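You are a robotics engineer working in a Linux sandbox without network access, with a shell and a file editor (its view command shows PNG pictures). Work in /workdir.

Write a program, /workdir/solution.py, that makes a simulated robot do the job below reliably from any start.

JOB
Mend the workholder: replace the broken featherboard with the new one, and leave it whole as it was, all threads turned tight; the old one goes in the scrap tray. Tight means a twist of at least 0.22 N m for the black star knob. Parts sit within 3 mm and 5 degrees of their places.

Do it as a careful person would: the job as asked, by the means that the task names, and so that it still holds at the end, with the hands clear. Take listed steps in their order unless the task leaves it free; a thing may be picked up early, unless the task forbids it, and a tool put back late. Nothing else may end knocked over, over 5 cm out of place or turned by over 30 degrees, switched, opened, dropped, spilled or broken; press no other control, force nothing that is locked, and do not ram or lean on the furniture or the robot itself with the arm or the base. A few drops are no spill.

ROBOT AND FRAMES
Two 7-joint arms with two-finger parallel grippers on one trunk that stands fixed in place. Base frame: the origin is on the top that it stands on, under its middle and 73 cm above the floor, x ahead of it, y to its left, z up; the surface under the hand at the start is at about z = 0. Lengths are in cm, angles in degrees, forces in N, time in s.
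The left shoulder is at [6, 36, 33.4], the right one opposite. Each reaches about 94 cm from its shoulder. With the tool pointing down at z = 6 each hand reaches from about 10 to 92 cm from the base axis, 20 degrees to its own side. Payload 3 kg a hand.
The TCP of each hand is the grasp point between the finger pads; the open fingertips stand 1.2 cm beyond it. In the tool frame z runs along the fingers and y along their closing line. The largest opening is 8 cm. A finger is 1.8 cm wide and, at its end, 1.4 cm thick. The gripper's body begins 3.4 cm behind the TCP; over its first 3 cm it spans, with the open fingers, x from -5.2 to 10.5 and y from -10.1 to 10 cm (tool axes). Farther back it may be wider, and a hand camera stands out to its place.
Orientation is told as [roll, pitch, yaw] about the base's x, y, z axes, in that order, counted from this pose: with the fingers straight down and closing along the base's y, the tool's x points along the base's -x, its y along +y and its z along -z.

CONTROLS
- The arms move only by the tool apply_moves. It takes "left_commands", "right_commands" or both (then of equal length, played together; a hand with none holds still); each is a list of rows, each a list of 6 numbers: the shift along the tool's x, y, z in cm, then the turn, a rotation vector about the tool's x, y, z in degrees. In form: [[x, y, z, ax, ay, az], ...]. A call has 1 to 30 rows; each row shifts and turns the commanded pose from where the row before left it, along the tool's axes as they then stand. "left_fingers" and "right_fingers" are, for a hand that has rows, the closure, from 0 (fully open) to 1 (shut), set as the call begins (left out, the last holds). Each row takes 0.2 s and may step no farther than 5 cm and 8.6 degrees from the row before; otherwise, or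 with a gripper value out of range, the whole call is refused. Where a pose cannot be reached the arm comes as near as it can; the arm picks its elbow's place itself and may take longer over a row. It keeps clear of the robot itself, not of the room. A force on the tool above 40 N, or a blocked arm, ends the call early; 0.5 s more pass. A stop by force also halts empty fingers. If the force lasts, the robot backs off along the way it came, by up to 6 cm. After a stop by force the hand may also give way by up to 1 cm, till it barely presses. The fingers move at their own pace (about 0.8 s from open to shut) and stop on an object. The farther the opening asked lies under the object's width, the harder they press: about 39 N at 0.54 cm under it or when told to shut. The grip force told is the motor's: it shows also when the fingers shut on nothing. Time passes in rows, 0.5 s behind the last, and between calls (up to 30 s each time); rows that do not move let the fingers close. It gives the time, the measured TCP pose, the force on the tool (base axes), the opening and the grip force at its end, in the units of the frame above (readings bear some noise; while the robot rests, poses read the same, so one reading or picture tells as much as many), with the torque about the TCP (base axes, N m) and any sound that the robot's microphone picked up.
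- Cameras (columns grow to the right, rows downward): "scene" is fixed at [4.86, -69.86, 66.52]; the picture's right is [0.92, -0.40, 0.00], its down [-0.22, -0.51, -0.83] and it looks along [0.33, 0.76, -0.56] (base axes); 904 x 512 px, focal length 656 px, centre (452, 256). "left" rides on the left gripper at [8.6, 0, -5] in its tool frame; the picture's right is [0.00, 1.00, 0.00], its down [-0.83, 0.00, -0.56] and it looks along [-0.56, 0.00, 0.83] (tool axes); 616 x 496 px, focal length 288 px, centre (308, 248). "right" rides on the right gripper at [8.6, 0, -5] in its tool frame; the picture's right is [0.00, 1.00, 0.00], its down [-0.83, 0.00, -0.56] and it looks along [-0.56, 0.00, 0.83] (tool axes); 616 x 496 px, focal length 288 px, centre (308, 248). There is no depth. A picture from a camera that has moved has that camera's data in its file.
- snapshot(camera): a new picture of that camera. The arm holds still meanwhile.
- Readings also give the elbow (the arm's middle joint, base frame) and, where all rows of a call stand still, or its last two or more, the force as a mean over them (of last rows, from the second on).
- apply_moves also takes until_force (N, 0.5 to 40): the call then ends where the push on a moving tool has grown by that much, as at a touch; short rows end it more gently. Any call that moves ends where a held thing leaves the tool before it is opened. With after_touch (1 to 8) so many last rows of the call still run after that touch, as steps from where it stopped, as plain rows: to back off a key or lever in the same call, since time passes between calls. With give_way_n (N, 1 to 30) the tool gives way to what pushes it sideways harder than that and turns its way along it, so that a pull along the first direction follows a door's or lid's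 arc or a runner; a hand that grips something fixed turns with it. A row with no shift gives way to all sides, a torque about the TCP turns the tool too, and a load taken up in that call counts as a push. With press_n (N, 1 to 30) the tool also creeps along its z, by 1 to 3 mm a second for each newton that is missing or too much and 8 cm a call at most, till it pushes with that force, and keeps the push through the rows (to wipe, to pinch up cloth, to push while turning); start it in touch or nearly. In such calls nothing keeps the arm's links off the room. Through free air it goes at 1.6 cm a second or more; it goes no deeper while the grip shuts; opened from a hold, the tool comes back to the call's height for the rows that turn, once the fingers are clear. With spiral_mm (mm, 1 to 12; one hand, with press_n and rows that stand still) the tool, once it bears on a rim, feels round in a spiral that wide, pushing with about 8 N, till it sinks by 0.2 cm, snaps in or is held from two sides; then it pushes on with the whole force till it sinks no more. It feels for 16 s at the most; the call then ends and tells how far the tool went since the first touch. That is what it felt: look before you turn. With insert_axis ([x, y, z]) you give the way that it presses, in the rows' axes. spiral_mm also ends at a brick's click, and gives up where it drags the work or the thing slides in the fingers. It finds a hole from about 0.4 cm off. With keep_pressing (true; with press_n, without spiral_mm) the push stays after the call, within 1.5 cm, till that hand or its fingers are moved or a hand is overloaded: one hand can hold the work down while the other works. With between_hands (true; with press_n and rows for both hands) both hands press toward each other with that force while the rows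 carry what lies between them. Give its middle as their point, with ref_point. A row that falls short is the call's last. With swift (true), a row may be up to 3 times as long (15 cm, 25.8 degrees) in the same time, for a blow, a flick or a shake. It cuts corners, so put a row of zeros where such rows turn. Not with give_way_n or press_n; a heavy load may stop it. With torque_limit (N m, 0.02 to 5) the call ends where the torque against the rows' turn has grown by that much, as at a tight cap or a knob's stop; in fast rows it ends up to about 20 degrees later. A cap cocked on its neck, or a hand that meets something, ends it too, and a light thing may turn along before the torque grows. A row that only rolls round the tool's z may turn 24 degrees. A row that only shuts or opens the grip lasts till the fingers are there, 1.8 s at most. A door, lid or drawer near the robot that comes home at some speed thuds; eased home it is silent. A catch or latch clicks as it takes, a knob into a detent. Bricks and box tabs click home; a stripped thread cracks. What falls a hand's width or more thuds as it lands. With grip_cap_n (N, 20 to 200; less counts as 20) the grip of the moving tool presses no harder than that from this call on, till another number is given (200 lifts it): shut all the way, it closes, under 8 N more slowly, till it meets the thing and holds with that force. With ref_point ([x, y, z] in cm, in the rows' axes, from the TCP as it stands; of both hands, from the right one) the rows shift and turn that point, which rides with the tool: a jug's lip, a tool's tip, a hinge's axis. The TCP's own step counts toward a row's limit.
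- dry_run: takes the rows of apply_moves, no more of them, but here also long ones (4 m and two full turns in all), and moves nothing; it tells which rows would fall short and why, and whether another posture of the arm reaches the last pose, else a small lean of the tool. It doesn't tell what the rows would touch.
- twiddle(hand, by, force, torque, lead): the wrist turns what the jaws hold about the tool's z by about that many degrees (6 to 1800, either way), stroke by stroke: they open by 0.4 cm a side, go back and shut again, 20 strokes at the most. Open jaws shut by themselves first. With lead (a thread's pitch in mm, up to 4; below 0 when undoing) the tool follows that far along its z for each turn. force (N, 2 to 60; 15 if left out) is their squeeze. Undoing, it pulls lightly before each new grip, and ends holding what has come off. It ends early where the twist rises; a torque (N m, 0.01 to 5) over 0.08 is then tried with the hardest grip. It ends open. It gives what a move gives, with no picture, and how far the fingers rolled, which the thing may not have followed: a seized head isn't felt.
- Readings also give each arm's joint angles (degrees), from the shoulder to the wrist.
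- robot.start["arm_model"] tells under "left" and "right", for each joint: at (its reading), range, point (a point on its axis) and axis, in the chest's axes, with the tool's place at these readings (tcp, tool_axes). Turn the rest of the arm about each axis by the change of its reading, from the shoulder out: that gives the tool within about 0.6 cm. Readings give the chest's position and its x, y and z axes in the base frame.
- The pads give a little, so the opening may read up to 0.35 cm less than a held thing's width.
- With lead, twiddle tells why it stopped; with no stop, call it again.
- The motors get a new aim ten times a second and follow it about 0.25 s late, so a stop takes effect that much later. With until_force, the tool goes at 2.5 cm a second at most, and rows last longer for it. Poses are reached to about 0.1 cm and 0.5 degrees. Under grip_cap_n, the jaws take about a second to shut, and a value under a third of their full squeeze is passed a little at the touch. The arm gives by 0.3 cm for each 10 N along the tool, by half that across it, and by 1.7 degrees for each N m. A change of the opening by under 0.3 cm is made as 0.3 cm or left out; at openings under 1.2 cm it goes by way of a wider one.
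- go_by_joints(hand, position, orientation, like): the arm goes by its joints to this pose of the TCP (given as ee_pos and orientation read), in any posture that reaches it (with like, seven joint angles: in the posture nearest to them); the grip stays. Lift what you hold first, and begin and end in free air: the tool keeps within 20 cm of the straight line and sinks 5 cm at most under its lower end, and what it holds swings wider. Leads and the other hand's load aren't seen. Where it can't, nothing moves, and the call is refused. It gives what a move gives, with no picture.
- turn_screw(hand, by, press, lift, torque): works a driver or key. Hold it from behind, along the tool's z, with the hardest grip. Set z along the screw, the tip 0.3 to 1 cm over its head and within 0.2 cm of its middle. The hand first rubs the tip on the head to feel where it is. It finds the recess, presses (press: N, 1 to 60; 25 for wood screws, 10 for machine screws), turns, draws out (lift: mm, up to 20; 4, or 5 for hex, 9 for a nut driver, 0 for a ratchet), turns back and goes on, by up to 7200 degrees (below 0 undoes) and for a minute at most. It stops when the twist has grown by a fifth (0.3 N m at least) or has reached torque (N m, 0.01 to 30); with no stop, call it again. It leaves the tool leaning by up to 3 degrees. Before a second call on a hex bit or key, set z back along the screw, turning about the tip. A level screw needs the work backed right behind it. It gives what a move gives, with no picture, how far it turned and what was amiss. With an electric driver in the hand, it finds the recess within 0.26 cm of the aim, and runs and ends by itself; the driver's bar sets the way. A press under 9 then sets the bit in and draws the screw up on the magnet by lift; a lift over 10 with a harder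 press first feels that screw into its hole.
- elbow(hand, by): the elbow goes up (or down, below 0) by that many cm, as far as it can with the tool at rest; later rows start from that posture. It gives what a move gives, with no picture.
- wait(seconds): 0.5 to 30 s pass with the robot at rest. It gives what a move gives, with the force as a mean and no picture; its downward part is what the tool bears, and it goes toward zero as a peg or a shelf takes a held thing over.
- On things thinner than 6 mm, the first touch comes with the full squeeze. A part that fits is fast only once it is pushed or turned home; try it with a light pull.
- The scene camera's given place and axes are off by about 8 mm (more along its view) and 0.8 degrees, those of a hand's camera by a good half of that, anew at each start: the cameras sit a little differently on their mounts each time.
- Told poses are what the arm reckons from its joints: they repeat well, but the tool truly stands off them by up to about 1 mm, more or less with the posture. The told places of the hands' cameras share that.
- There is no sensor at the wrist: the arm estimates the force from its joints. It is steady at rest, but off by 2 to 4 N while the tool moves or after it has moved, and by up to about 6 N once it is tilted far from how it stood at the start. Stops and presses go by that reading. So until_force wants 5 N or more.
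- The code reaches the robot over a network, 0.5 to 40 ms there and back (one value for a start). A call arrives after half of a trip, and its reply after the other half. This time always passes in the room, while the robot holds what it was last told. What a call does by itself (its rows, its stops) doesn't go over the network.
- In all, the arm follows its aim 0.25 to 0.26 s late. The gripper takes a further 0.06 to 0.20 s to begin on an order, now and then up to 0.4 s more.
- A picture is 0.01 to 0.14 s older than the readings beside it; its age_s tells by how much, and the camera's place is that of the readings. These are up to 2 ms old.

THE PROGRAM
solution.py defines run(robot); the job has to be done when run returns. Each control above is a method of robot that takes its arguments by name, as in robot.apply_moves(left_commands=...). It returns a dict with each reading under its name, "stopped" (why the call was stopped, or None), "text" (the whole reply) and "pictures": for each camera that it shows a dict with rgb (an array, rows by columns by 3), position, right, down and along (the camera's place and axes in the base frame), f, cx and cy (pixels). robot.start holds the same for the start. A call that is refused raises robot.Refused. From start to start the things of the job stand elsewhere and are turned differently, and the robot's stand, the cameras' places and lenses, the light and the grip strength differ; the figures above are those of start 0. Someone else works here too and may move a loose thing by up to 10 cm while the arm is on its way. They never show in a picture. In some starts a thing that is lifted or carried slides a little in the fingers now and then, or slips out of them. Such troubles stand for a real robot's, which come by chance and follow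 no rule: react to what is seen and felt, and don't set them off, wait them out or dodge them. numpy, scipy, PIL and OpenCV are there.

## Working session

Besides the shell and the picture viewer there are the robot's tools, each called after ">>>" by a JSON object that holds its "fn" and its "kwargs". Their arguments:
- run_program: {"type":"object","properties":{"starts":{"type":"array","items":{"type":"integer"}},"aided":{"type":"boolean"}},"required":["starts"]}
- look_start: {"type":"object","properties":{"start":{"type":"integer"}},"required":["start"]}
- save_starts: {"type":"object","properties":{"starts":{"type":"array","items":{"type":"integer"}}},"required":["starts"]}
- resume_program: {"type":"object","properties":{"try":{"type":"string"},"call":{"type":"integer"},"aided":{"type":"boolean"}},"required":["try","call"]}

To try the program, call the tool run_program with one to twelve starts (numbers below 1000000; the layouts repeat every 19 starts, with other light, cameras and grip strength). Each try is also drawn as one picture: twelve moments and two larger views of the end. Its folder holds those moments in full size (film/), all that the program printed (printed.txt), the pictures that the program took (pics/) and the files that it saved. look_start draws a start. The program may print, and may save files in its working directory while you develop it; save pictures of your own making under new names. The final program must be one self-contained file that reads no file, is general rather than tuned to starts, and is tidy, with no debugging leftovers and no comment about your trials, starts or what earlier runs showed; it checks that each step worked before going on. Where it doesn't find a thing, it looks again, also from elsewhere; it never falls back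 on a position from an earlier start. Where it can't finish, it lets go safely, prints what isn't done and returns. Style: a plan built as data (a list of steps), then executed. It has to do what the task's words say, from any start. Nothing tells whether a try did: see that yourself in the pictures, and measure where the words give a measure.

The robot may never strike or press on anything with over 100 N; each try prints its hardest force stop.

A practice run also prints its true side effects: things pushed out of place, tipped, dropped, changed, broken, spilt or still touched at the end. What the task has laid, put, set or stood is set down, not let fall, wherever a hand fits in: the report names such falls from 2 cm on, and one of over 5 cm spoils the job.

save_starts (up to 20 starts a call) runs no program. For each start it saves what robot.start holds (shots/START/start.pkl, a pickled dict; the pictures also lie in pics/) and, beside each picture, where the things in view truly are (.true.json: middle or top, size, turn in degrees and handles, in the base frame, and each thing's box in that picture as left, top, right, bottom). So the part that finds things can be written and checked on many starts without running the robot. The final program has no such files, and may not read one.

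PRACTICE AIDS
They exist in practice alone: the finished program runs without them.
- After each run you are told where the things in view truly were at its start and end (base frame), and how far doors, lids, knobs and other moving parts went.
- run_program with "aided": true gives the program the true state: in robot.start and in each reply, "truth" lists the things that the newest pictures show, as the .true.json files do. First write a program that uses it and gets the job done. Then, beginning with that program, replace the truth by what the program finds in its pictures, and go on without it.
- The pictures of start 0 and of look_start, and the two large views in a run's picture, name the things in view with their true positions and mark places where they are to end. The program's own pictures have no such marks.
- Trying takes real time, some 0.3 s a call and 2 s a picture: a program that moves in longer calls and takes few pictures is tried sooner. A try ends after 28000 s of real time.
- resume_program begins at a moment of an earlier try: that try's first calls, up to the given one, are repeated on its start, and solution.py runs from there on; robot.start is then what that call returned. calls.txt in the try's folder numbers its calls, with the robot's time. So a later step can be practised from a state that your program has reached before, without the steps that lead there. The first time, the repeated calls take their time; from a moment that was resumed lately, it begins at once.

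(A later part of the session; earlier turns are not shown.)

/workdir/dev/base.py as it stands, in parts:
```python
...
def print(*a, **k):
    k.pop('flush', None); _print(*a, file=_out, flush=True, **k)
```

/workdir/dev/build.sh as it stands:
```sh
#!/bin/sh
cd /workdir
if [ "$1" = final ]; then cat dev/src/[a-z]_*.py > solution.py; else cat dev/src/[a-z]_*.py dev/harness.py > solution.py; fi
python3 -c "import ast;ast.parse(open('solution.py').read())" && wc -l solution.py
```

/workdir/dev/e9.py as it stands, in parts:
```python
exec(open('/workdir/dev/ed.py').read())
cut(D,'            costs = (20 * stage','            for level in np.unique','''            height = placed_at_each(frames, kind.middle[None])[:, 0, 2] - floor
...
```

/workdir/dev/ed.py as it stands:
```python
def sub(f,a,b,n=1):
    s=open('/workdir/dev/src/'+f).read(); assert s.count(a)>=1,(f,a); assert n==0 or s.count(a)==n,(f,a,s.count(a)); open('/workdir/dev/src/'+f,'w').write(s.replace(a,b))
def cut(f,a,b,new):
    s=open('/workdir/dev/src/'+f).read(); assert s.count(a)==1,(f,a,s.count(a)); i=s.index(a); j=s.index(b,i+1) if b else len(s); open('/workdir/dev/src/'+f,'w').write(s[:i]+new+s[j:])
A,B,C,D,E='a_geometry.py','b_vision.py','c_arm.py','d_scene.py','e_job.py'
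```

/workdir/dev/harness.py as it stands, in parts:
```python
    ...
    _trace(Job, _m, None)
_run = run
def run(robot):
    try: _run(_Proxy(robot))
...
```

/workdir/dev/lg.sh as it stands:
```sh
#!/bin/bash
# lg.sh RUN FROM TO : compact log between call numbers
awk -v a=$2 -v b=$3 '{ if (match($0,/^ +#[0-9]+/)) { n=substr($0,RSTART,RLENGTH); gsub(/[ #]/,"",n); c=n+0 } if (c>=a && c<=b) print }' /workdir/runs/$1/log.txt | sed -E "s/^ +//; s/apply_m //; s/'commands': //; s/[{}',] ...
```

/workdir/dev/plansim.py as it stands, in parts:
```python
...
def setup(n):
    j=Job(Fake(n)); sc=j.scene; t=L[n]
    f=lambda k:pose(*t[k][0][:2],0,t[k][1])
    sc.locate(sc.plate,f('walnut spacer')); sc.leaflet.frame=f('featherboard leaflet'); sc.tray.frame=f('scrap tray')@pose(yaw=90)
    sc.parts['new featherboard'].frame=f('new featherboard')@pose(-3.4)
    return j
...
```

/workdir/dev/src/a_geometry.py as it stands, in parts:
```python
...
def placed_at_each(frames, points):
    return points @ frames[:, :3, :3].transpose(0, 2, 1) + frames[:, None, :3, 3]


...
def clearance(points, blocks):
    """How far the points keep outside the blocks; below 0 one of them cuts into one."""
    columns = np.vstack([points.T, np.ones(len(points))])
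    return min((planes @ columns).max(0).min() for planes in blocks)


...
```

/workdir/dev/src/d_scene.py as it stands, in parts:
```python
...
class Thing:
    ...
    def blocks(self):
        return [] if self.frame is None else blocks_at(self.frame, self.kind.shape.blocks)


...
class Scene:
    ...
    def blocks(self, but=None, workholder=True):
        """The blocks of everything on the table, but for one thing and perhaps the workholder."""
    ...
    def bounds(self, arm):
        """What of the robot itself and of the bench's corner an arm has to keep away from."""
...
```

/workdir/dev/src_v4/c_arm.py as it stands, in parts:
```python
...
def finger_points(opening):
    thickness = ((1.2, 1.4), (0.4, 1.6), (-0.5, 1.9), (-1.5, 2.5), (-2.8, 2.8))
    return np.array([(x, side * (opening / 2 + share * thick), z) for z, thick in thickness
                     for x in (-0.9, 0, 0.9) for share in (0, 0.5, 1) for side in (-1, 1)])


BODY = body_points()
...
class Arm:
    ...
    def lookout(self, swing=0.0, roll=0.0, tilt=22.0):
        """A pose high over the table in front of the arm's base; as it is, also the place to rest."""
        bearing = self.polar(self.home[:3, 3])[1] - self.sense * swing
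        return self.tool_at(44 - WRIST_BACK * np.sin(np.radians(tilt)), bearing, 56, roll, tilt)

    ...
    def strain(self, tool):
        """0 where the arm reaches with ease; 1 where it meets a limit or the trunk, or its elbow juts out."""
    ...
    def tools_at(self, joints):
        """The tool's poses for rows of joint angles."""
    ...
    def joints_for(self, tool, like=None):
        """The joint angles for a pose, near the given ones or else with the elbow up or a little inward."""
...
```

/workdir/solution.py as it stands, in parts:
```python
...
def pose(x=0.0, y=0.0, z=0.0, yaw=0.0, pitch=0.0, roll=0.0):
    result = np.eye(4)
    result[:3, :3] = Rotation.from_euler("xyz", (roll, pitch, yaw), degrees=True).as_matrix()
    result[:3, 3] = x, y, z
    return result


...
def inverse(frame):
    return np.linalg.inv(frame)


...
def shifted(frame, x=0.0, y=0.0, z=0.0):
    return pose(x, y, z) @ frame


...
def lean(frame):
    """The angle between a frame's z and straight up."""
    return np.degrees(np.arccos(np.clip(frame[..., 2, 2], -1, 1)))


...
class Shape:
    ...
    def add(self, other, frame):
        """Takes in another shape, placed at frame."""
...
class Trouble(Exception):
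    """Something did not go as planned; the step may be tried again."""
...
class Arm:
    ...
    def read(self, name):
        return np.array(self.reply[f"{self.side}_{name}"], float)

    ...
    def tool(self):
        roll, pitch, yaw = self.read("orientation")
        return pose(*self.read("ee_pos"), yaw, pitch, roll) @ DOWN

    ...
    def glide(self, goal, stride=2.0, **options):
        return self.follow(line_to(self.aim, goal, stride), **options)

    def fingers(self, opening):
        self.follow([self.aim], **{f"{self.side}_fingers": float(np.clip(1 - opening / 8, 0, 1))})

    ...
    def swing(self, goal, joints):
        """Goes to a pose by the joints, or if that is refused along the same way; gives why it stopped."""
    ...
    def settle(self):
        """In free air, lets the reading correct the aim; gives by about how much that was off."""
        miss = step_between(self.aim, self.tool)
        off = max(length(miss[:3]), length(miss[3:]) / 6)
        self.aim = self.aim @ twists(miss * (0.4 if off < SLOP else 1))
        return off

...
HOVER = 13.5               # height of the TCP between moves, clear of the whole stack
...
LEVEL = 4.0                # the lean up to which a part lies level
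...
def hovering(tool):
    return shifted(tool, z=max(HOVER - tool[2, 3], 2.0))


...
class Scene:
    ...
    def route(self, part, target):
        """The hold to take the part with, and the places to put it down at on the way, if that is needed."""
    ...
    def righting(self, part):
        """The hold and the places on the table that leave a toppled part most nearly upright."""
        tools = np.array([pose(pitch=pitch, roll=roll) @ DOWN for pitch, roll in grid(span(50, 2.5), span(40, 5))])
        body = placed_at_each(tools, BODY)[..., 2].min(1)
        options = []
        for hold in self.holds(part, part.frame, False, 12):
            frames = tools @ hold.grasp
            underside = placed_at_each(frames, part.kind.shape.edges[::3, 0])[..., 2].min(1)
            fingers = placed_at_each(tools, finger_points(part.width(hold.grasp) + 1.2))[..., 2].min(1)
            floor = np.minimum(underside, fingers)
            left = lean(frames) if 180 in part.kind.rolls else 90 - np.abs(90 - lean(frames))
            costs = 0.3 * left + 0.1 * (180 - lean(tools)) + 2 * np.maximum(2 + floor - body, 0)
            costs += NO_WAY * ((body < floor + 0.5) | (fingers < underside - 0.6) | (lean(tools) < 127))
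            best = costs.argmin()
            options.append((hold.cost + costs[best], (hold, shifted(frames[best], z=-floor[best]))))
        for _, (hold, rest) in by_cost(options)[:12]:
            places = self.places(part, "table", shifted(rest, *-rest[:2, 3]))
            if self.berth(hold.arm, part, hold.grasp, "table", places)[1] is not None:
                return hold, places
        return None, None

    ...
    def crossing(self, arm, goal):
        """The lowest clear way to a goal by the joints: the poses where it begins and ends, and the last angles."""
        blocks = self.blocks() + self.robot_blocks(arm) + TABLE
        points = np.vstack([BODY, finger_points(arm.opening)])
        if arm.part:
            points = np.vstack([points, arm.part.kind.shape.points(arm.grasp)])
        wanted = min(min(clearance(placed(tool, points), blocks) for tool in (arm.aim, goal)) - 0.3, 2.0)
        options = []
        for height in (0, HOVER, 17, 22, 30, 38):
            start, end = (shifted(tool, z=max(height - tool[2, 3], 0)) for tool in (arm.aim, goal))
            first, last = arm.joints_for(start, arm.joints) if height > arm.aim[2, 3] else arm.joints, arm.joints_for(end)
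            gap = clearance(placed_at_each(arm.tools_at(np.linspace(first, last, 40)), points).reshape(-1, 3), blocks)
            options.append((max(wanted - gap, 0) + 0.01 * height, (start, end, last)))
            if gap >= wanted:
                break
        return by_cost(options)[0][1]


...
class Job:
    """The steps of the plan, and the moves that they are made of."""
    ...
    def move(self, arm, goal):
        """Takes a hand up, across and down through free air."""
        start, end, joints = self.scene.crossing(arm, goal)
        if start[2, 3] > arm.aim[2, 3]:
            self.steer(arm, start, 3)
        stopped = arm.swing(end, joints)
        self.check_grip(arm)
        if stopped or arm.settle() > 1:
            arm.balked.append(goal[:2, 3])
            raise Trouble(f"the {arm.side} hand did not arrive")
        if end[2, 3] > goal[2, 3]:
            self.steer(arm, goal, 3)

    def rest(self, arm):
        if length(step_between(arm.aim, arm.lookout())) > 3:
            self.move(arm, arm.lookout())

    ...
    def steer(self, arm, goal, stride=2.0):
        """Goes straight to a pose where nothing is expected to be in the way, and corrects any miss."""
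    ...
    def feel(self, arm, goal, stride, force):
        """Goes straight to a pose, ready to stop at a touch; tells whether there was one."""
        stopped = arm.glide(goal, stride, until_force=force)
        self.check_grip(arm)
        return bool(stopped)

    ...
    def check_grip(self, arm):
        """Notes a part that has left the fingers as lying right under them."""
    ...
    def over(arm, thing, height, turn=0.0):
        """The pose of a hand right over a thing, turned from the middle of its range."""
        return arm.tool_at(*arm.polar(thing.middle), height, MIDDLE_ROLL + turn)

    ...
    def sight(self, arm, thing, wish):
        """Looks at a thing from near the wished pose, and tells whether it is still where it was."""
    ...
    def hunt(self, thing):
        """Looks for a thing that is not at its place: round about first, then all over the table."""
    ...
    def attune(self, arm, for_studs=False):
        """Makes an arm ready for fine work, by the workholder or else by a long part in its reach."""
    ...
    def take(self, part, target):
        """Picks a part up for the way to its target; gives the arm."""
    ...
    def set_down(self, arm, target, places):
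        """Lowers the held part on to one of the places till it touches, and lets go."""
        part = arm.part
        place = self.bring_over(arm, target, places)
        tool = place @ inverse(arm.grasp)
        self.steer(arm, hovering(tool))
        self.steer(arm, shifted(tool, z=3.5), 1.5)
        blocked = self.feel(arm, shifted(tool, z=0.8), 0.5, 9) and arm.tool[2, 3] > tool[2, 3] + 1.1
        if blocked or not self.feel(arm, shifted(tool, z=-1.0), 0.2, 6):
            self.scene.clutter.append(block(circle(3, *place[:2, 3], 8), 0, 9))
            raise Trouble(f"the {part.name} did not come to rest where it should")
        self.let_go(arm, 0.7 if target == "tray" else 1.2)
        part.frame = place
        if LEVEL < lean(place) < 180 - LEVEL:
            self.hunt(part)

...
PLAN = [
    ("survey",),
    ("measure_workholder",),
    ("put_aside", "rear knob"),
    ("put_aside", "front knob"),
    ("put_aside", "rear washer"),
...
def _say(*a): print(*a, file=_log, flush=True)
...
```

```bash
cd /workdir; export OMP_NUM_THREADS=1 OPENBLAS_NUM_THREADS=1; (timeout 560 python3 dev/plansim.py 0 1 2 3 4 5 6 7 8 9 > /tmp/a.txt 2>&1 &  timeout 560 python3 dev/plansim.py 10 11 12 13 14 15 16 17 18 > /tmp/b.txt 2>&1; wait); cat /tmp/a.txt /tmp/b.txt
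```

```text
0 rk:L0+1 fk:L0+2 rw:L0+1 fw:L0+2 of:L0+1 s:L0+2 bf:L0+2 nf:L2+0> nf:L2+0 s:L0+0 of:L0+0 fw:L0+0 rw:L0+0 fk:L0+0 rk:L0+0 cpu 18
1 rk:L0+3 fk:L0+3 rw:L0+2 fw:L0+3 of:L0+2 s:L0+2 bf:R3+2 nf:L0+0 s:L0+0 of:L0+0 fw:L0+0 rw:L0+0 fk:L0+0 rk:L0+0 cpu 35
2 rk:R0+2 fk:R0+3 rw:R0+3 fw:R0+3 of:R1+1 s:R0+3 bf:L4+4 nf:L2+1 s:R1+0 of:R1+0 fw:R0+0 rw:R0+0 fk:R1+0 rk:R0+0 cpu 53
3 rk:L0+1 fk:L0+1 rw:L0+1 fw:L0+1 of:L0+1 s:L0+2 bf:L0+2 nf:R3+0 s:L0+0 of:L0+0 fw:L0+0 rw:L0+0 fk:L0+0 rk:L0+0 cpu 13
4 rk:L0+3 fk:L0+5 rw:L0+3 fw:R2+2 of:L0+3 s:R0+2 bf:R0+2 nf:R2+0 s:R0+0 of:L0+0 fw:R0+0 rw:R1+0 fk:L2+0 rk:L0+0 cpu 59
5 rk:L0+2 fk:L0+2 rw:L0+2 fw:L0+2 of:L0+2 s:L0+2 bf:L0+3 nf:L0+0 s:L0+0 of:L0+0 fw:L0+0 rw:L0+0 fk:L0+0 rk:L0+0 cpu 17
6 rk:L0+2 fk:L0+2 rw:L0+2 fw:L0+2 of:L0+1 s:L0+2 bf:L0+2 nf:L0+0 s:L0+0 of:L0+0 fw:L0+0 rw:L0+0 fk:L0+0 rk:L0+0 cpu 15
7 rk:L2+2 fk:L3+2 rw:L2+2 fw:L3+3 of:L2+2 s:L2+2 bf:L3+2 nf:L3+2 s:L0+2 of:L0+2 fw:L0+3 rw:L0+2 fk:L0+3 rk:L0+2 cpu 23
8 rk:L0+2 fk:L0+2 rw:L0+2 fw:L0+2 of:L0+1 s:L0+2 bf:L0+4 nf:L0+0 s:L0+0 of:L0+0 fw:L0+0 rw:L0+0 fk:L0+0 rk:L0+0 cpu 16
9 rk:R2+1 fk:R0+1 rw:R0+2 fw:R0+2 of:R0+1 s:L0+2 bf:L0+2 nf:L0+0 s:L0+0 of:R0+0 fw:R0+0 rw:R1+0 fk:R0+0 rk:R0+0 cpu 55
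10 rk:L0+1 fk:L0+1 rw:L0+1 fw:L0+2 of:L0+1 s:L0+2 bf:L0+2 nf:R3+0 s:L0+0 of:L0+0 fw:L0+0 rw:L0+0 fk:L0+0 rk:L0+0 cpu 20
11 rk:L0+1 fk:L0+1 rw:L0+1 fw:L0+2 of:L0+1 s:L0+2 bf:L0+2 nf:R2+0> nf:L0+0 s:L0+0 of:L0+0 fw:L0+0 rw:L0+0 fk:L0+0 rk:L0+0 cpu 17
12 rk:L0+1 fk:L0+1 rw:L0+2 fw:L0+2 of:L0+2 s:L0+2 bf:L0+2 nf:L1+0> nf:L0+0 s:L0+0 of:L0+0 fw:L0+0 rw:L0+0 fk:L0+0 rk:L0+0 cpu 13
13 rk:L0+1 fk:L0+2 rw:L0+2 fw:L0+2 of:L0+2 s:L0+2 bf:L0+2 nf:R7+0> nf:L0+0 s:L0+0 of:L0+0 fw:L0+0 rw:L0+0 fk:L0+0 rk:L0+0 cpu 16
14 rk:L0+1 fk:L0+2 rw:L0+1 fw:L0+2 of:L0+1 s:L0+2 bf:L0+4 nf:L0+0 s:L0+0 of:L0+0 fw:L0+0 rw:L0+0 fk:L0+0 rk:L0+0 cpu 17
15 rk:L0+2 fk:L0+2 rw:L0+2 fw:L0+2 of:L0+2 s:L0+2 bf:L0+5 nf:L1+0 s:L0+0 of:L0+0 fw:L0+0 rw:L0+0 fk:L0+0 rk:L0+0 cpu 13
16 rk:L0+2 fk:L0+2 rw:L0+2 fw:L0+2 of:L0+1 s:L0+2 bf:L0+4 nf:L5+0> nf:L0+0 s:L0+0 of:L0+0 fw:L0+0 rw:L0+0 fk:L0+0 rk:L0+0 cpu 22
17 rk:L0+1 fk:L0+1 rw:L0+2 fw:L0+2 of:L0+1 s:L0+2 bf:L0+3 nf:L3+0> nf:L0+0 s:L0+0 of:L0+0 fw:L0+0 rw:L0+0 fk:L0+0 rk:L0+0 cpu 19
18 rk:L0+2 fk:L0+2 rw:L0+2 fw:L0+2 of:L0+1 s:L0+2 bf:L0+3 nf:L0+0 s:L0+0 of:L0+0 fw:L0+0 rw:L0+0 fk:L0+0 rk:L0+0 cpu 29
```

```bash
cd /workdir; cat > dev/e10.py <<'EOF'
exec(open('/workdir/dev/ed.py').read())
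sub(D,'''                places = self.places(part, "table", shifted(rest, *-rest[:2, 3]))
''','''                places = [(cost, frame) for cost, frame in self.places(part, "table", shifted(rest, *-rest[:2, 3]))
                          if frame[:, 0] @ part.frame[:, 0] < 0.6]
''')
EOF
python3 dev/e10.py
cat > dev/inj_flip.py <<'EOF'

def _flip(self, part):
    part.frame = part.frame @ pose(z=1.4, roll=180)
    true_sight = self.sight
    hold, places = self.scene.route(part, "table")
    _say("flip hold", hold.arm.side, hold.cost)
    real = part.frame @ inverse(pose(z=1.4, roll=180))
    part.frame = real
    self.attune(hold.arm)
    self.sight(hold.arm, part, self.over(hold.arm, part, 16))
    part.frame = part.frame @ pose(z=1.4, roll=180)
    look, self.look_in_hand = self.look_in_hand, lambda arm: None
    for _ in range(3):
        arm = self.take(part, "table")
        self.set_down(arm, "table", arm.stopover)
        if self.flipped(part): break
    self.look_in_hand = look
Job.flip = _flip
Job.flipped = lambda s, p: _say("lean now", lean(p.frame)) or True
PLAN[2:] = [("flip", "new featherboard"), ("put_aside", "new featherboard"), ("withdraw",)]
EOF
cat > dev/inj_drop.py <<'EOF'

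_rng = np.random.default_rng()
_dropped = set()
_bring = Job.bring_over
def _bring_over(self, arm, target, places):
    place = _bring(self, arm, target, places)
    key = (arm.part.name, target)
    if key not in _dropped and not arm.stopover:
        _dropped.add(key)
        if _rng.random() < _P(arm.part, target):
            tilt = _rng.uniform(0, 45) * (1 if arm.part.kind.size < 5 else 0.4)
            goal = arm.aim @ pose(pitch=tilt, roll=_rng.uniform(-15, 15))
            _say("!! INJECT drop", key, round(tilt))
            arm.glide(shifted(goal, *_rng.uniform(-2, 2, 2), 1))
            arm.fingers(8); arm.fingers(0)
            self.check_grip(arm)
    return place
Job.bring_over = _bring_over
_P = lambda part, target: 0.45
EOF
dev/build.sh; cat dev/inj_flip.py >> solution.py
```

```text
1920 solution.py
```

>>> {"fn": "run_program", "kwargs": {"starts": [5,6,8], "aided": true}}

```text
start 5: the program ran to its end; ended at 730 s after 198 calls; force stops 3, the hardest at 40 N; side effects: none; picture: runs/017_start5/film.png
truly, at the start (base frame, cm): new featherboard middle [41.5, -14.9, 0.7], turned -60.0 degrees; walnut spacer middle [40.5, 20.5, 4.2], turned -90.0 degrees; orange featherboard middle [40.5, 17.1, 5.9], turned -90.0 degrees; thick brass washer middle [40.5, 24.5, 7.0], turned -90.0 degrees; thick brass washer middle [40.5, 16.5, 7.0], turned -90.0 degrees; black star knob middle [40.5, 24.5, 8.7], turned -90.0 degrees; black star knob middle [40.5, 16.5, 8.7], turned -90.0 degrees; broken featherboard middle [40.5, 17.1, 2.5], turned -90.0 degrees; feather scrap top [35.3, 40.2, 0.4], turned -68.0 degrees; scrap tray middle [35.3, 40.2, 1.5], turned -68.0 degrees; featherboard leaflet middle [64.0, 26.2, 13.3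], turned -90.0 degrees
truly, at the end (base frame, cm): new featherboard middle [59.0, -12.0, 0.7], turned 39.0 degrees; walnut spacer middle [40.5, 20.5, 4.2], turned -90.0 degrees; orange featherboard middle [40.5, 17.1, 5.9], turned -90.0 degrees; thick brass washer middle [40.5, 24.5, 7.0], turned -90.0 degrees; thick brass washer middle [40.5, 16.5, 7.0], turned -90.0 degrees; black star knob middle [40.5, 24.5, 8.7], turned -90.0 degrees; black star knob middle [40.5, 16.5, 8.7], turned -90.0 degrees; broken featherboard middle [40.5, 17.1, 2.5], turned -90.0 degrees; feather scrap top [35.3, 40.2, 0.4], turned -68.0 degrees
The workholder is mended.

start 6: the program ran to its end; ended at 239 s after 77 calls; force stops 0; side effects: none; picture: runs/017_start6/film.png
truly, at the start (base frame, cm): new featherboard middle [38.8, -21.7, 0.7], turned -75.0 degrees; walnut spacer middle [40.5, 10.5, 4.2], turned -90.0 degrees; orange featherboard middle [40.5, 7.1, 5.9], turned -90.0 degrees; thick brass washer middle [40.5, 14.5, 7.0], turned -90.0 degrees; thick brass washer middle [40.5, 6.5, 7.0], turned -90.0 degrees; black star knob middle [40.5, 14.5, 8.7], turned -90.0 degrees; black star knob middle [40.5, 6.5, 8.7], turned -90.0 degrees; broken featherboard middle [40.5, 7.1, 2.5], turned -90.0 degrees; feather scrap top [53.1, 32.4, 0.4], turned -95.0 degrees; featherboard leaflet middle [63.6, 1.5, 13.3], turned -94.0 degrees; scrap tray middle [53.1, 32.4, 1.5], turned -95.0 degrees
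truly, at the end (base frame, cm): new featherboard middle [40.9, -35.7, 0.7], turned 87.0 degrees; orange featherboard middle [40.5, 7.1, 5.9], turned -90.0 degrees; thick brass washer middle [40.5, 14.5, 7.0], turned -90.0 degrees; thick brass washer middle [40.5, 6.5, 7.0], turned -90.0 degrees; black star knob middle [40.5, 14.5, 8.7], turned -90.0 degrees; black star knob middle [40.5, 6.5, 8.7], turned -90.0 degrees; broken featherboard middle [40.5, 7.1, 2.5], turned -90.0 degrees; feather scrap top [53.1, 32.4, 0.4], turned -95.0 degrees
The workholder is mended.

start 8: the program ran to its end; ended at 375 s after 112 calls; force stops 0; side effects: none; picture: runs/017_start8/film.png
truly, at the start (base frame, cm): new featherboard middle [34.2, -27.4, 0.7], turned 164.0 degrees; walnut spacer middle [40.5, -4.5, 4.2], turned -90.0 degrees; orange featherboard middle [40.5, -7.9, 5.9], turned -90.0 degrees; thick brass washer middle [40.5, -0.5, 7.0], turned -90.0 degrees; thick brass washer middle [40.5, -8.5, 7.0], turned -90.0 degrees; black star knob middle [40.5, -0.5, 8.7], turned -90.0 degrees; black star knob middle [40.5, -8.5, 8.7], turned -90.0 degrees; broken featherboard middle [40.5, -7.9, 2.5], turned -90.0 degrees; feather scrap top [26.7, 17.8, 0.4], turned -87.0 degrees; featherboard leaflet middle [60.6, -8.4, 13.3], turned -77.0 degrees
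truly, at the end (base frame, cm): new featherboard middle [28.1, -34.4, 0.7], turned -71.0 degrees; walnut spacer middle [40.5, -4.5, 4.2], turned -90.0 degrees; orange featherboard middle [40.5, -7.9, 5.9], turned -90.0 degrees; thick brass washer middle [40.5, -0.5, 7.0], turned -90.0 degrees; thick brass washer middle [40.5, -8.5, 7.0], turned -90.0 degrees; black star knob middle [40.5, -0.5, 8.7], turned -90.0 degrees; black star knob middle [40.5, -8.5, 8.7], turned -90.0 degrees; broken featherboard middle [40.5, -7.9, 2.5], turned -90.0 degrees; feather scrap top [26.7, 17.8, 0.4], turned -87.0 degrees
The workholder is mended.
```

```bash
cd /workdir; for s in 5 6 8; do echo "--- $s"; grep -E '!!|^==|route|look_round|T new|STOP|lean now|REFUSED' runs/017_start$s/log.txt | tail -n +5 | sed -E 's/featherboard/fb/g; s/ cpu .*//; s/^ +//; s/apply_m.*STOP/STOP/' | cut -c1-150 | head -42; done
```

```text
--- 5
> route new fb table (('right', 14.0, ([-0.95, 0.0, -0.25], 180.0, 135.0)), ([46.55, -22.57, 10.96], -62.2, 59.3))
> route new fb table (('right', 11.5, ([-0.95, 0.0, -0.25], 180.0, 135.0)), ([46.38, -22.45, 10.96], -62.2, 59.3))
#41 STOP stopped in row 5 (right hand): the force on the tool changed by as much as was asked; the commanded pose now lies on the row's line, as far a
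!! TROUBLE in set_down right table  : the new fb did not come to rest where it should
> route new fb table (('right', 0.7, ([0.0, -0.0, 1.75], 180.0, 0.0)), None)
T new fb 50.6 -17.9 14.1 -104.0 15
T new fb 44.6 -25.4 22.0 -4.0 15
T new fb 49.4 -22.8 22.0 -104.0 15
T new fb 43.8 -6.5 22.1 156.0 15
> look_round new fb  (False, False, ([39.69, -11.91, 1.4], -60.0, 180.0))
T new fb 30.7 -14.9 55.4 -140.0 7
T new fb 14.1 -4.5 55.4 -105.0 7
!! REFUSED go_by_joints it found no way there; nothing moved
!! TROUBLE in look_round new fb  : the right hand did not arrive
#60 STOP stopped in row 11 (right hand): the force on the tool changed by as much as was asked; the commanded pose now lies on the row's line, as far 
T new fb 63.6 -19.1 0.7 -68.0 0
> look_round new fb  (True, False, ([62.22, -15.9, -0.0], -67.7, 0.0))
> route new fb table (('right', 11.7, ([-0.95, 0.0, -0.25], 180.0, 135.0)), ([24.41, 21.56, 10.96], 177.8, 59.3))
> route new fb table (('right', 11.7, ([-0.95, 0.0, -0.25], 180.0, 135.0)), ([24.41, 21.56, 10.96], 177.8, 59.3))
#83 STOP stopped in row 3 (right hand): the force on the tool changed by as much as was asked; the commanded pose now lies on the row's line, as far a
T new fb 61.6 -15.3 0.7 75.0 180
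> look_round new fb  (True, False, ([60.75, -18.67, 1.38], 75.0, 179.1))
lean now 179.14741569293997
== attempt put_aside new fb call 95
> route new fb table (('right', 17.2, ([-3.2, 0.0, -0.5], 180.0, 135.0)), ([24.41, 21.56, 10.51], 167.1, 57.8))
!! TROUBLE in take new fb table : the fingers did not get the new fb
T new fb 57.3 -9.5 0.7 77.0 180
> look_round new fb  (True, False, ([56.57, -12.91, 1.41], 77.0, 179.5))
> route new fb table (('right', 1.9, ([0.0, 0.0, -0.35], -0.0, 180.0)), ([62.38, -14.46, 1.4], -90.0, 180.0))
#120 go_by_j r {'position': [60.39, -18.5, 13.5], 'like': [18.0, 21.0, -0.0, 123.0, -0.0, 37.0, 78.0]} t422.6 [59.03, -16.4, 13.48] [0.0, 0.3, -9.8] F
!! TROUBLE in set_down right table  : the new fb left the fingers
T new fb 62.6 -16.3 0.7 -10.0 180
> look_round new fb  (True, False, ([59.06, -15.74, 1.4], -9.6, 179.9))
> route new fb table (('left', 12.3, ([-0.95, 0.0, -0.25], 180.0, 135.0)), ([24.41, 21.56, 10.96], 177.8, 59.3))
#129 go_by_j l {'position': [55.95, -15.21, 17.0], 'like': [94.0, 48.0, -51.0, 112.0, -3.0, 3.0, -122.0]} t468.2 [65.57, 22.15, 27.77] [2.2, 10.0, -74
!! TROUBLE in take new fb table : the left hand did not arrive
> look_round new fb  (True, False, ([59.07, -15.73, 1.39], -9.6, 180.0))
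> route new fb table (('left', 17.2, ([-0.95, 0.0, -0.25], 180.0, 135.0)), ([24.41, 21.56, 10.96], 177.8, 59.3))
#139 go_by_j l {'position': [55.96, -15.2, 17.0], 'like': [94.0, 48.0, -51.0, 112.0, -3.0, 3.0, -122.0]} t515.5 [66.96, 9.91, 22.97] [10.8, 15.3, -107
!! TROUBLE in take new fb table : the left hand did not arrive
> look_round new fb  (True, False, ([59.08, -15.73, 1.36], -9.6, 179.8))
> route new fb table (('left', 22.4, ([-0.95, 0.0, -0.25], 180.0, 135.0)), ([24.41, 21.56, 10.96], 177.8, 59.3))
--- 6
> route new fb table (('right', 14.0, ([-0.95, 0.0, -0.25], 180.0, 135.0)), ([42.66, -32.52, 10.96], -62.1, 59.3))
> route new fb table (('right', 11.5, ([-0.95, 0.0, -0.25], 180.0, 135.0)), ([42.18, -32.51, 10.96], -62.3, 59.3))
!! REFUSED go_by_joints it found no way there; nothing moved
#40 STOP stopped in row 4 (right hand): the force on the tool changed by as much as was asked; the commanded pose now lies on the row's line, as far a
T new fb 41.0 -35.1 0.7 85.0 180
> look_round new fb  (True, False, ([40.51, -38.54, 1.44], 85.0, 179.9))
lean now 179.9339326516292
== attempt put_aside new fb call 51
> route new fb table (('right', 11.5, ([-0.95, 0.0, -0.25], 180.0, 135.0)), ([42.18, -32.51, 10.96], -62.3, 59.3))
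!! REFUSED go_by_joints it found no way there; nothing moved
T new fb 42.4 -32.2 10.3 88.0 59
#63 STOP stopped in row 7 (right hand): the force on the tool changed by as much as was asked; the commanded pose now lies on the row's line, as far a
T new fb 40.9 -35.7 0.7 87.0 0
> look_round new fb  (True, False, ([40.46, -39.09, 0.0], 86.5, 0.0))
== attempt withdraw call 74
--- 8
> route new fb table (('right', 14.0, ([-0.95, 0.0, -0.25], 180.0, 135.0)), ([40.43, -35.59, 10.96], -62.3, 59.3))
> route new fb table (('right', 12.3, ([-2.95, 0.0, -0.25], 180.0, 135.0)), ([40.46, -35.44, 10.51], -42.8, 57.8))
!! REFUSED go_by_joints it found no way there; nothing moved
!! TROUBLE in set_down right table  : the new fb did not come to rest where it should
> route new fb table (('left', 1.9, ([-0.0, 0.0, 1.75], 0.0, 0.0)), None)
T new fb 37.4 -33.6 51.7 -175.0 34
> look_round new fb  (True, True, ([40.54, -4.62, 5.18], -90.1, 0.3))
> route new fb table (None, None)
!! TROUBLE in take new fb table : no way to take the new fb to the table
#54 STOP stopped in row 12 (right hand): the force on the tool changed by as much as was asked; the commanded pose now lies on the row's line, as far 
T new fb 53.0 -50.6 0.7 -115.0 0
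> look_round new fb  (True, False, ([54.41, -47.45, -0.0], -115.2, 0.0))
> route new fb table (('right', 14.1, ([7.95, -0.0, -0.25], -0.0, 135.0)), ([28.46, -31.45, 5.63], -107.1, 57.8))
> route new fb table (('right', 14.1, ([7.95, -0.0, -0.25], -0.0, 135.0)), ([28.46, -31.45, 5.63], -107.1, 57.8))
!! REFUSED go_by_joints it found no way there; nothing moved
#79 STOP stopped in row 6 (right hand): the force on the tool changed by as much as was asked; the commanded pose now lies on the row's line, as far a
T new fb 28.2 -34.0 0.7 -73.0 180
> look_round new fb  (True, False, ([27.1, -30.68, 1.39], -72.6, 178.9))
lean now 178.86068381210535
== attempt put_aside new fb call 88
> route new fb table (('right', 14.9, ([8.2, -0.0, -0.5], -0.0, 135.0)), ([28.46, -31.45, 5.63], -107.1, 57.8))
!! REFUSED go_by_joints it found no way there; nothing moved
#99 STOP stopped in row 6 (right hand): the force on the tool changed by as much as was asked; the commanded pose now lies on the row's line, as far a
T new fb 28.1 -34.4 0.7 -71.0 0
> look_round new fb  (True, False, ([26.92, -31.09, 0.0], -71.1, 0.0))
== attempt withdraw call 108
```

```bash
cd /workdir; W=330 Q=1 dev/lg.sh 017_start5 127 131; echo; W=330 Q=1 dev/lg.sh 017_start5 139 140; echo; W=260 dev/lg.sh 017_start5 37 43;  echo; W=260 dev/lg.sh 017_start5 96 104; echo;  W=300 dev/lg.sh 017_start5 117 120
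```

```text
#127 l 1 fingers: 0.11 t462.3 [40.34 47.59 55.98] [0 22.1 18.7] F [-0.8 -1.1 1] w 7.1 q [-19 -17 -0 101 0 118 0] 
#128 go_by_j r position: [33.61 -12.54 56] like: [40 -17 -0 101 0 118 0] t464.7 [33.57 -12.56 56.03] [0.1 22 40.4] F [-1.3 -0.1 -0.3] w 0 q [38 -17 2 101 0 118 -1] 
#129 go_by_j l position: [55.95 -15.21 17] like: [94 48 -51 112 -3 3 -122] t468.2 [65.57 22.15 27.77] [2.2 10 -74.7] F [-3.8 2.8 4.1] Mz 0 w 7.1 q [40 17 -26 106 -3 62 -60] STOP stopped (left hand): the force on the tool passed its limit at 40 N (the readings are from after the stop); the commanded pose is now the measured one
X [stops so far: 1 the hardest at 40 N]
!! TROUBLE in take new fb table : the left hand did not arrive
#130 go_by_j l position: [40.32 47.6 56] like: [-19 -17 0 101 -0 118 0] t470.6 [40.31 47.63 56.02] [-0.1 22 18.6] F [0.8 -2.3 -1] Mz -0.41 w 7.1 q [-19 -17 0 101 0 118 -0] 
#131 go_by_j r position: [62.2 -17.66 24] like: [18 13 -0 116 0 51 -146] t474.8 [62.18 -17.65 24.02] [-0.1 0.1 164.3] F [0 -0.5 -1.5] w 0 q [17 13 2 116 -0 51 -146] 

#139 go_by_j l position: [55.96 -15.2 17] like: [94 48 -51 112 -3 3 -122] t515.5 [66.96 9.91 22.97] [10.8 15.3 -107.9] F [-1.5 -0.7 1.6] Mz 0 w 7.1 q [55 26 -32 107 -5 42 -79] STOP stopped (left hand): the force on the tool passed its limit at 40 N (the readings are from after the stop); the commanded pose is now the measured on
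X [stops so far: 2 the hardest at 40 N]
!! TROUBLE in take new fb table : the left hand did not arrive
#140 go_by_j l position: [40.32 47.6 56] like: [-19 -17 0 101 -0 118 0] t518.5 [40.3 47.6 56.02] [0.1 21.8 18.9] F [0.4 -2.4 -1.8] w 7.1 q [-18 -17 -0 101 -0 118 0] 

#37 r 1 t129 [44.28 -25.19 13.71] [20.1 -75.1 59.7] F [-6.6 1.2 28.7] w 5.33 
#38 r 1 t129.8 [44.29 -25.19 13.71] [19.8 -75.1 59.9] F [-6.3 1.3 28.4] w 5.33 
#39 r 1 t130.5 [44.25 -25.22 14.39] [18.9 -74.4 60.6] F [-2.6 -1.8 -0.3] w 5.33 
#40 r 1 t131.2 [44.18 -25.2 15.09] [18.8 -74.9 61.2] F [-1.9 -1.4 -0.3] w 5.33 
#41 r 6 uf: 9 t132.8 [44.2 -25.18 13.74] [20.4 -74.9 59.6] F [-2.9 0 4] w 5.33 STOP r5 touch
!! TROUBLE in set_down right table  : the new fb did not come to rest where it should
> route new fb table ((right 0.7 ([0 -0 1.75] 180 0.0)) None)
flip hold right 0.7000002927882175
#42 r 3 t135.4 [44.21 -25.18 21.99] [20.6 -74.8 59.5] F [-2.2 -1.2 -0.6] w 5.33 
#43 go_by_j r position: [51.38 -14.83 22] like: [25 1 -0 135 0 44 -51] t138.8 [51.39 -14.86 21.94] [-0.1 -0.2 76] F [-0.1 0.8 -0.4] w 5.33 

#96 r 1 fingers: 0.11 t351.1 [33.61 -12.51 56.02] [-0.1 22 40.3] F [-0.3 0.8 -2.5] w 7.06 
#97 go_by_j l position: [40.32 47.6 56] like: [-19 -17 0 101 -0 118 0] t353.7 [40.27 47.63 56.04] [0.1 21.8 18.8] F [-0.4 -1.6 -0.9] w 8 
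#98 go_by_j r position: [59.39 -23.64 13.5] like: [-15 19 22 131 72 37 47] t356.4 [59.37 -23.6 13.49] [0.8 44.9 -104.5] F [-0.5 0.2 1.4] w 7.06 
#99 r 7 t358.5 [59.4 -23.56 3.86] [1.5 44.7 -103.8] F [-2.7 -1.2 0.8] w 7.06 
#100 r 7 uf: 9 t360.4 [59.95 -21.8 2.06] [1.2 44.8 -104] F [-2.5 -2.2 2.9] Mz 0 w 7.06 
#101 r 1 fingers: 1 t361.7 [59.92 -21.75 1.92] [1.7 45.1 -103.6] F [-3.3 -0.3 0.6] w 0 
!! TROUBLE in take new fb table : the fingers did not get the new fb
#102 r 1 fingers: 0.85 t362.7 [59.92 -21.74 1.91] [1.7 45.1 -103.6] F [-3.4 -0.2 0.4] w 1.2 
#103 r 5 t364.2 [59.83 -21.75 13.56] [1.6 45 -103.7] F [-1.9 -1.9 -0.6] w 1.2 
#104 go_by_j r position: [33.61 -12.54 56] like: [40 -17 -0 101 0 118 0] t367 [33.62 -12.59 56.01] [0.2 22.1 40.5] F [-0.3 1 -1.5] w 1.2 

#117 r 5 uf: 9 t415.9 [56.64 -12.86 1.78] [0.7 0.1 76.9] F [-1.5 0.1 -0.2] w 7.12 
#118 r 1 fingers: 1 t417.3 [56.6 -12.88 1.75] [0.5 -0.3 76.9] F [-0.8 0.9 -0.7] w 5.33 
#119 r 10 t419.9 [56.6 -12.93 13.51] [0.6 -0.3 76.9] F [0.5 0.1 -2.6] w 5.33 
#120 go_by_j r position: [60.39 -18.5 13.5] like: [18 21 -0 123 -0 37 78] t422.6 [59.03 -16.4 13.48] [0 0.3 -9.8] F [-1.8 -0.3 -1.2] w 0.08 STOP stopped (right hand): the held thing left the tool; the commanded pose is now the measured one
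X [heard: thud]
!! TROUBLE in set_down right table  : the new fb left the fingers
```

```bash
cd /workdir; grep -m1 '> survey' runs/017_start5/log.txt | cut -c1-260; cat > dev/t16.py <<'EOF'
exec(open('/workdir/dev/plansim.py').read().split("if __name__")[0])
j=setup(5); sc=j.scene; a=j.arms[0]
a.reply=dict(a.reply); a.reply['left_joint angles']=[-19,-17,0,101,0,118,0]; a.aim=a.lookout()
goal=a.tools_at(np.array([[94,48,-51,112,-3,3,-122.]]))[0]; goal[2,3]=13.5; print(goal[:3,3])
points=np.vstack([BODY,finger_points(7)])
for h in (13.5,17,22,30,38):
    end=shifted(goal,z=h-13.5); last=a.joints_for(end)
    P=placed_at_each(a.tools_at(np.linspace(a.joints,last,40)),points).reshape(-1,3)
    print(h,last,'leaf %.1f'%clearance(P,sc.leaflet.blocks()),'bounds %.1f'%clearance(P,sc.bounds(a)),'strain %.2f'%a.strain(end))
EOF
python3 dev/t16.py
```

```text
  > survey  [('workholder', ([40.44, 20.79, 0.0], -90.0, 0.0)), ('leaflet', ([64.27, 26.43, 0.0], -89.8, 0.0)), ('scrap tray', ([35.6, 40.77, -0.0], 22.0, 0.0)), ('new featherboard', ([39.86, -11.77, 0.0], -60.3, 0.0))] cpu 19.0
[ 56.2 -15.   13.5]
13.5 [  92.9   52.4  -49.3  111.     1.2    0.6 -123.2] leaf -1.7 bounds 1.0 strain 0.00
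17 [  94.1   47.7  -51.1  112.    -3.1    3.2 -122.1] leaf -0.6 bounds 1.4 strain 0.00
22 [  94.7   40.5  -52.7  112.4  -12.4    7.7 -118.2] leaf 0.7 bounds -0.1 strain 0.00
30 [ 68.5  21.1 -23.8 107.8 -50.6  24.2 -98.6] leaf 3.5 bounds -6.8 strain 0.00
38 [  62.1   14.6  -15.3  104.6  -46.1   32.6 -107.2] leaf 5.7 bounds -8.5 strain 0.00
```

```bash
cd /workdir; cat > dev/e11.py <<'EOF'
exec(open('/workdir/dev/ed.py').read())
sub(D,'''by the joints: the poses where it begins and ends, and the last angles."""''','''by the joints: the pose where it begins, and its legs as (pose, angles)."""''')
cut(D,'        for height in (0, HOVER, 17, 22, 30, 38):','            if gap >= wanted:','''        for arch, height in itertools.product((0, 15, 30), (0, HOVER, 17, 22, 30, 38)):
            start, end = (shifted(tool, z=max(height - tool[2, 3], 0)) for tool in (arm.aim, goal))
            first = arm.joints_for(start, arm.joints) if height > arm.aim[2, 3] else arm.joints
            last = arm.joints_for(end)
            middle = (first + last) / 2 - (0, arch, 0, 0, 0, 0, 0)
            tools = arm.tools_at(np.vstack([np.linspace(first, middle, 20), np.linspace(middle, last, 20)]))
            gap = clearance(placed_at_each(tools, points).reshape(-1, 3), blocks)
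            legs = [(tools[20], middle)] * (arch > 0) + [(end, last)]
            options.append((max(wanted - gap, 0) + 0.01 * (height + arch), (start, legs)))
''')
cut(E,'        start, end, joints = self.scene.crossing','    def rest(self','''        start, legs = self.scene.crossing(arm, goal)
        if start[2, 3] > arm.aim[2, 3]:
            self.steer(arm, start, 3)
        for end, joints in legs:
            stopped = arm.swing(end, joints)
            self.check_grip(arm)
            if stopped or arm.settle() > 1:
                arm.balked.append(goal[:2, 3])
                raise Trouble(f"the {arm.side} hand did not arrive")
        if end[2, 3] > goal[2, 3]:
            self.steer(arm, goal, 3)

''')
sub(E,'''        tool = place @ inverse(arm.grasp)
        self.steer(arm, hovering(tool))
''','''        tool, leaning = place @ inverse(arm.grasp), LEVEL < lean(place) < 180 - LEVEL
        self.steer(arm, hovering(tool))
''')
sub(E,'''        if blocked or not self.feel(arm, shifted(tool, z=-1.0), 0.2, 6):
''','''        if (blocked or not self.feel(arm, shifted(tool, z=-1.0), 0.2, 6)) and not leaning:
''')
sub(E,'''        if LEVEL < lean(place) < 180 - LEVEL:
            self.hunt(part)''','''        if leaning:
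            self.hunt(part)''')
EOF
python3 dev/e11.py
python3 - <<'EOF'
s=open('/workdir/dev/harness.py').read()
s=s.replace('_run = run\n','''_by_cost = by_cost
def by_cost(options):
    r = _by_cost(options)
    if r and isinstance(r[0][1], tuple) and len(r[0][1]) == 2 and isinstance(r[0][1][1], list) and (len(r) > 6 or r[0][0] > 0.5):
        _say("  ?? crossing options", len(r), "cost %.2f" % r[0][0], "legs", len(r[0][1][1]))
    return r
_run = run
''')
open('/workdir/dev/harness.py','w').write(s)
EOF
dev/build.sh; cat dev/inj_drop.py >> solution.py
```

```text
1931 solution.py
```

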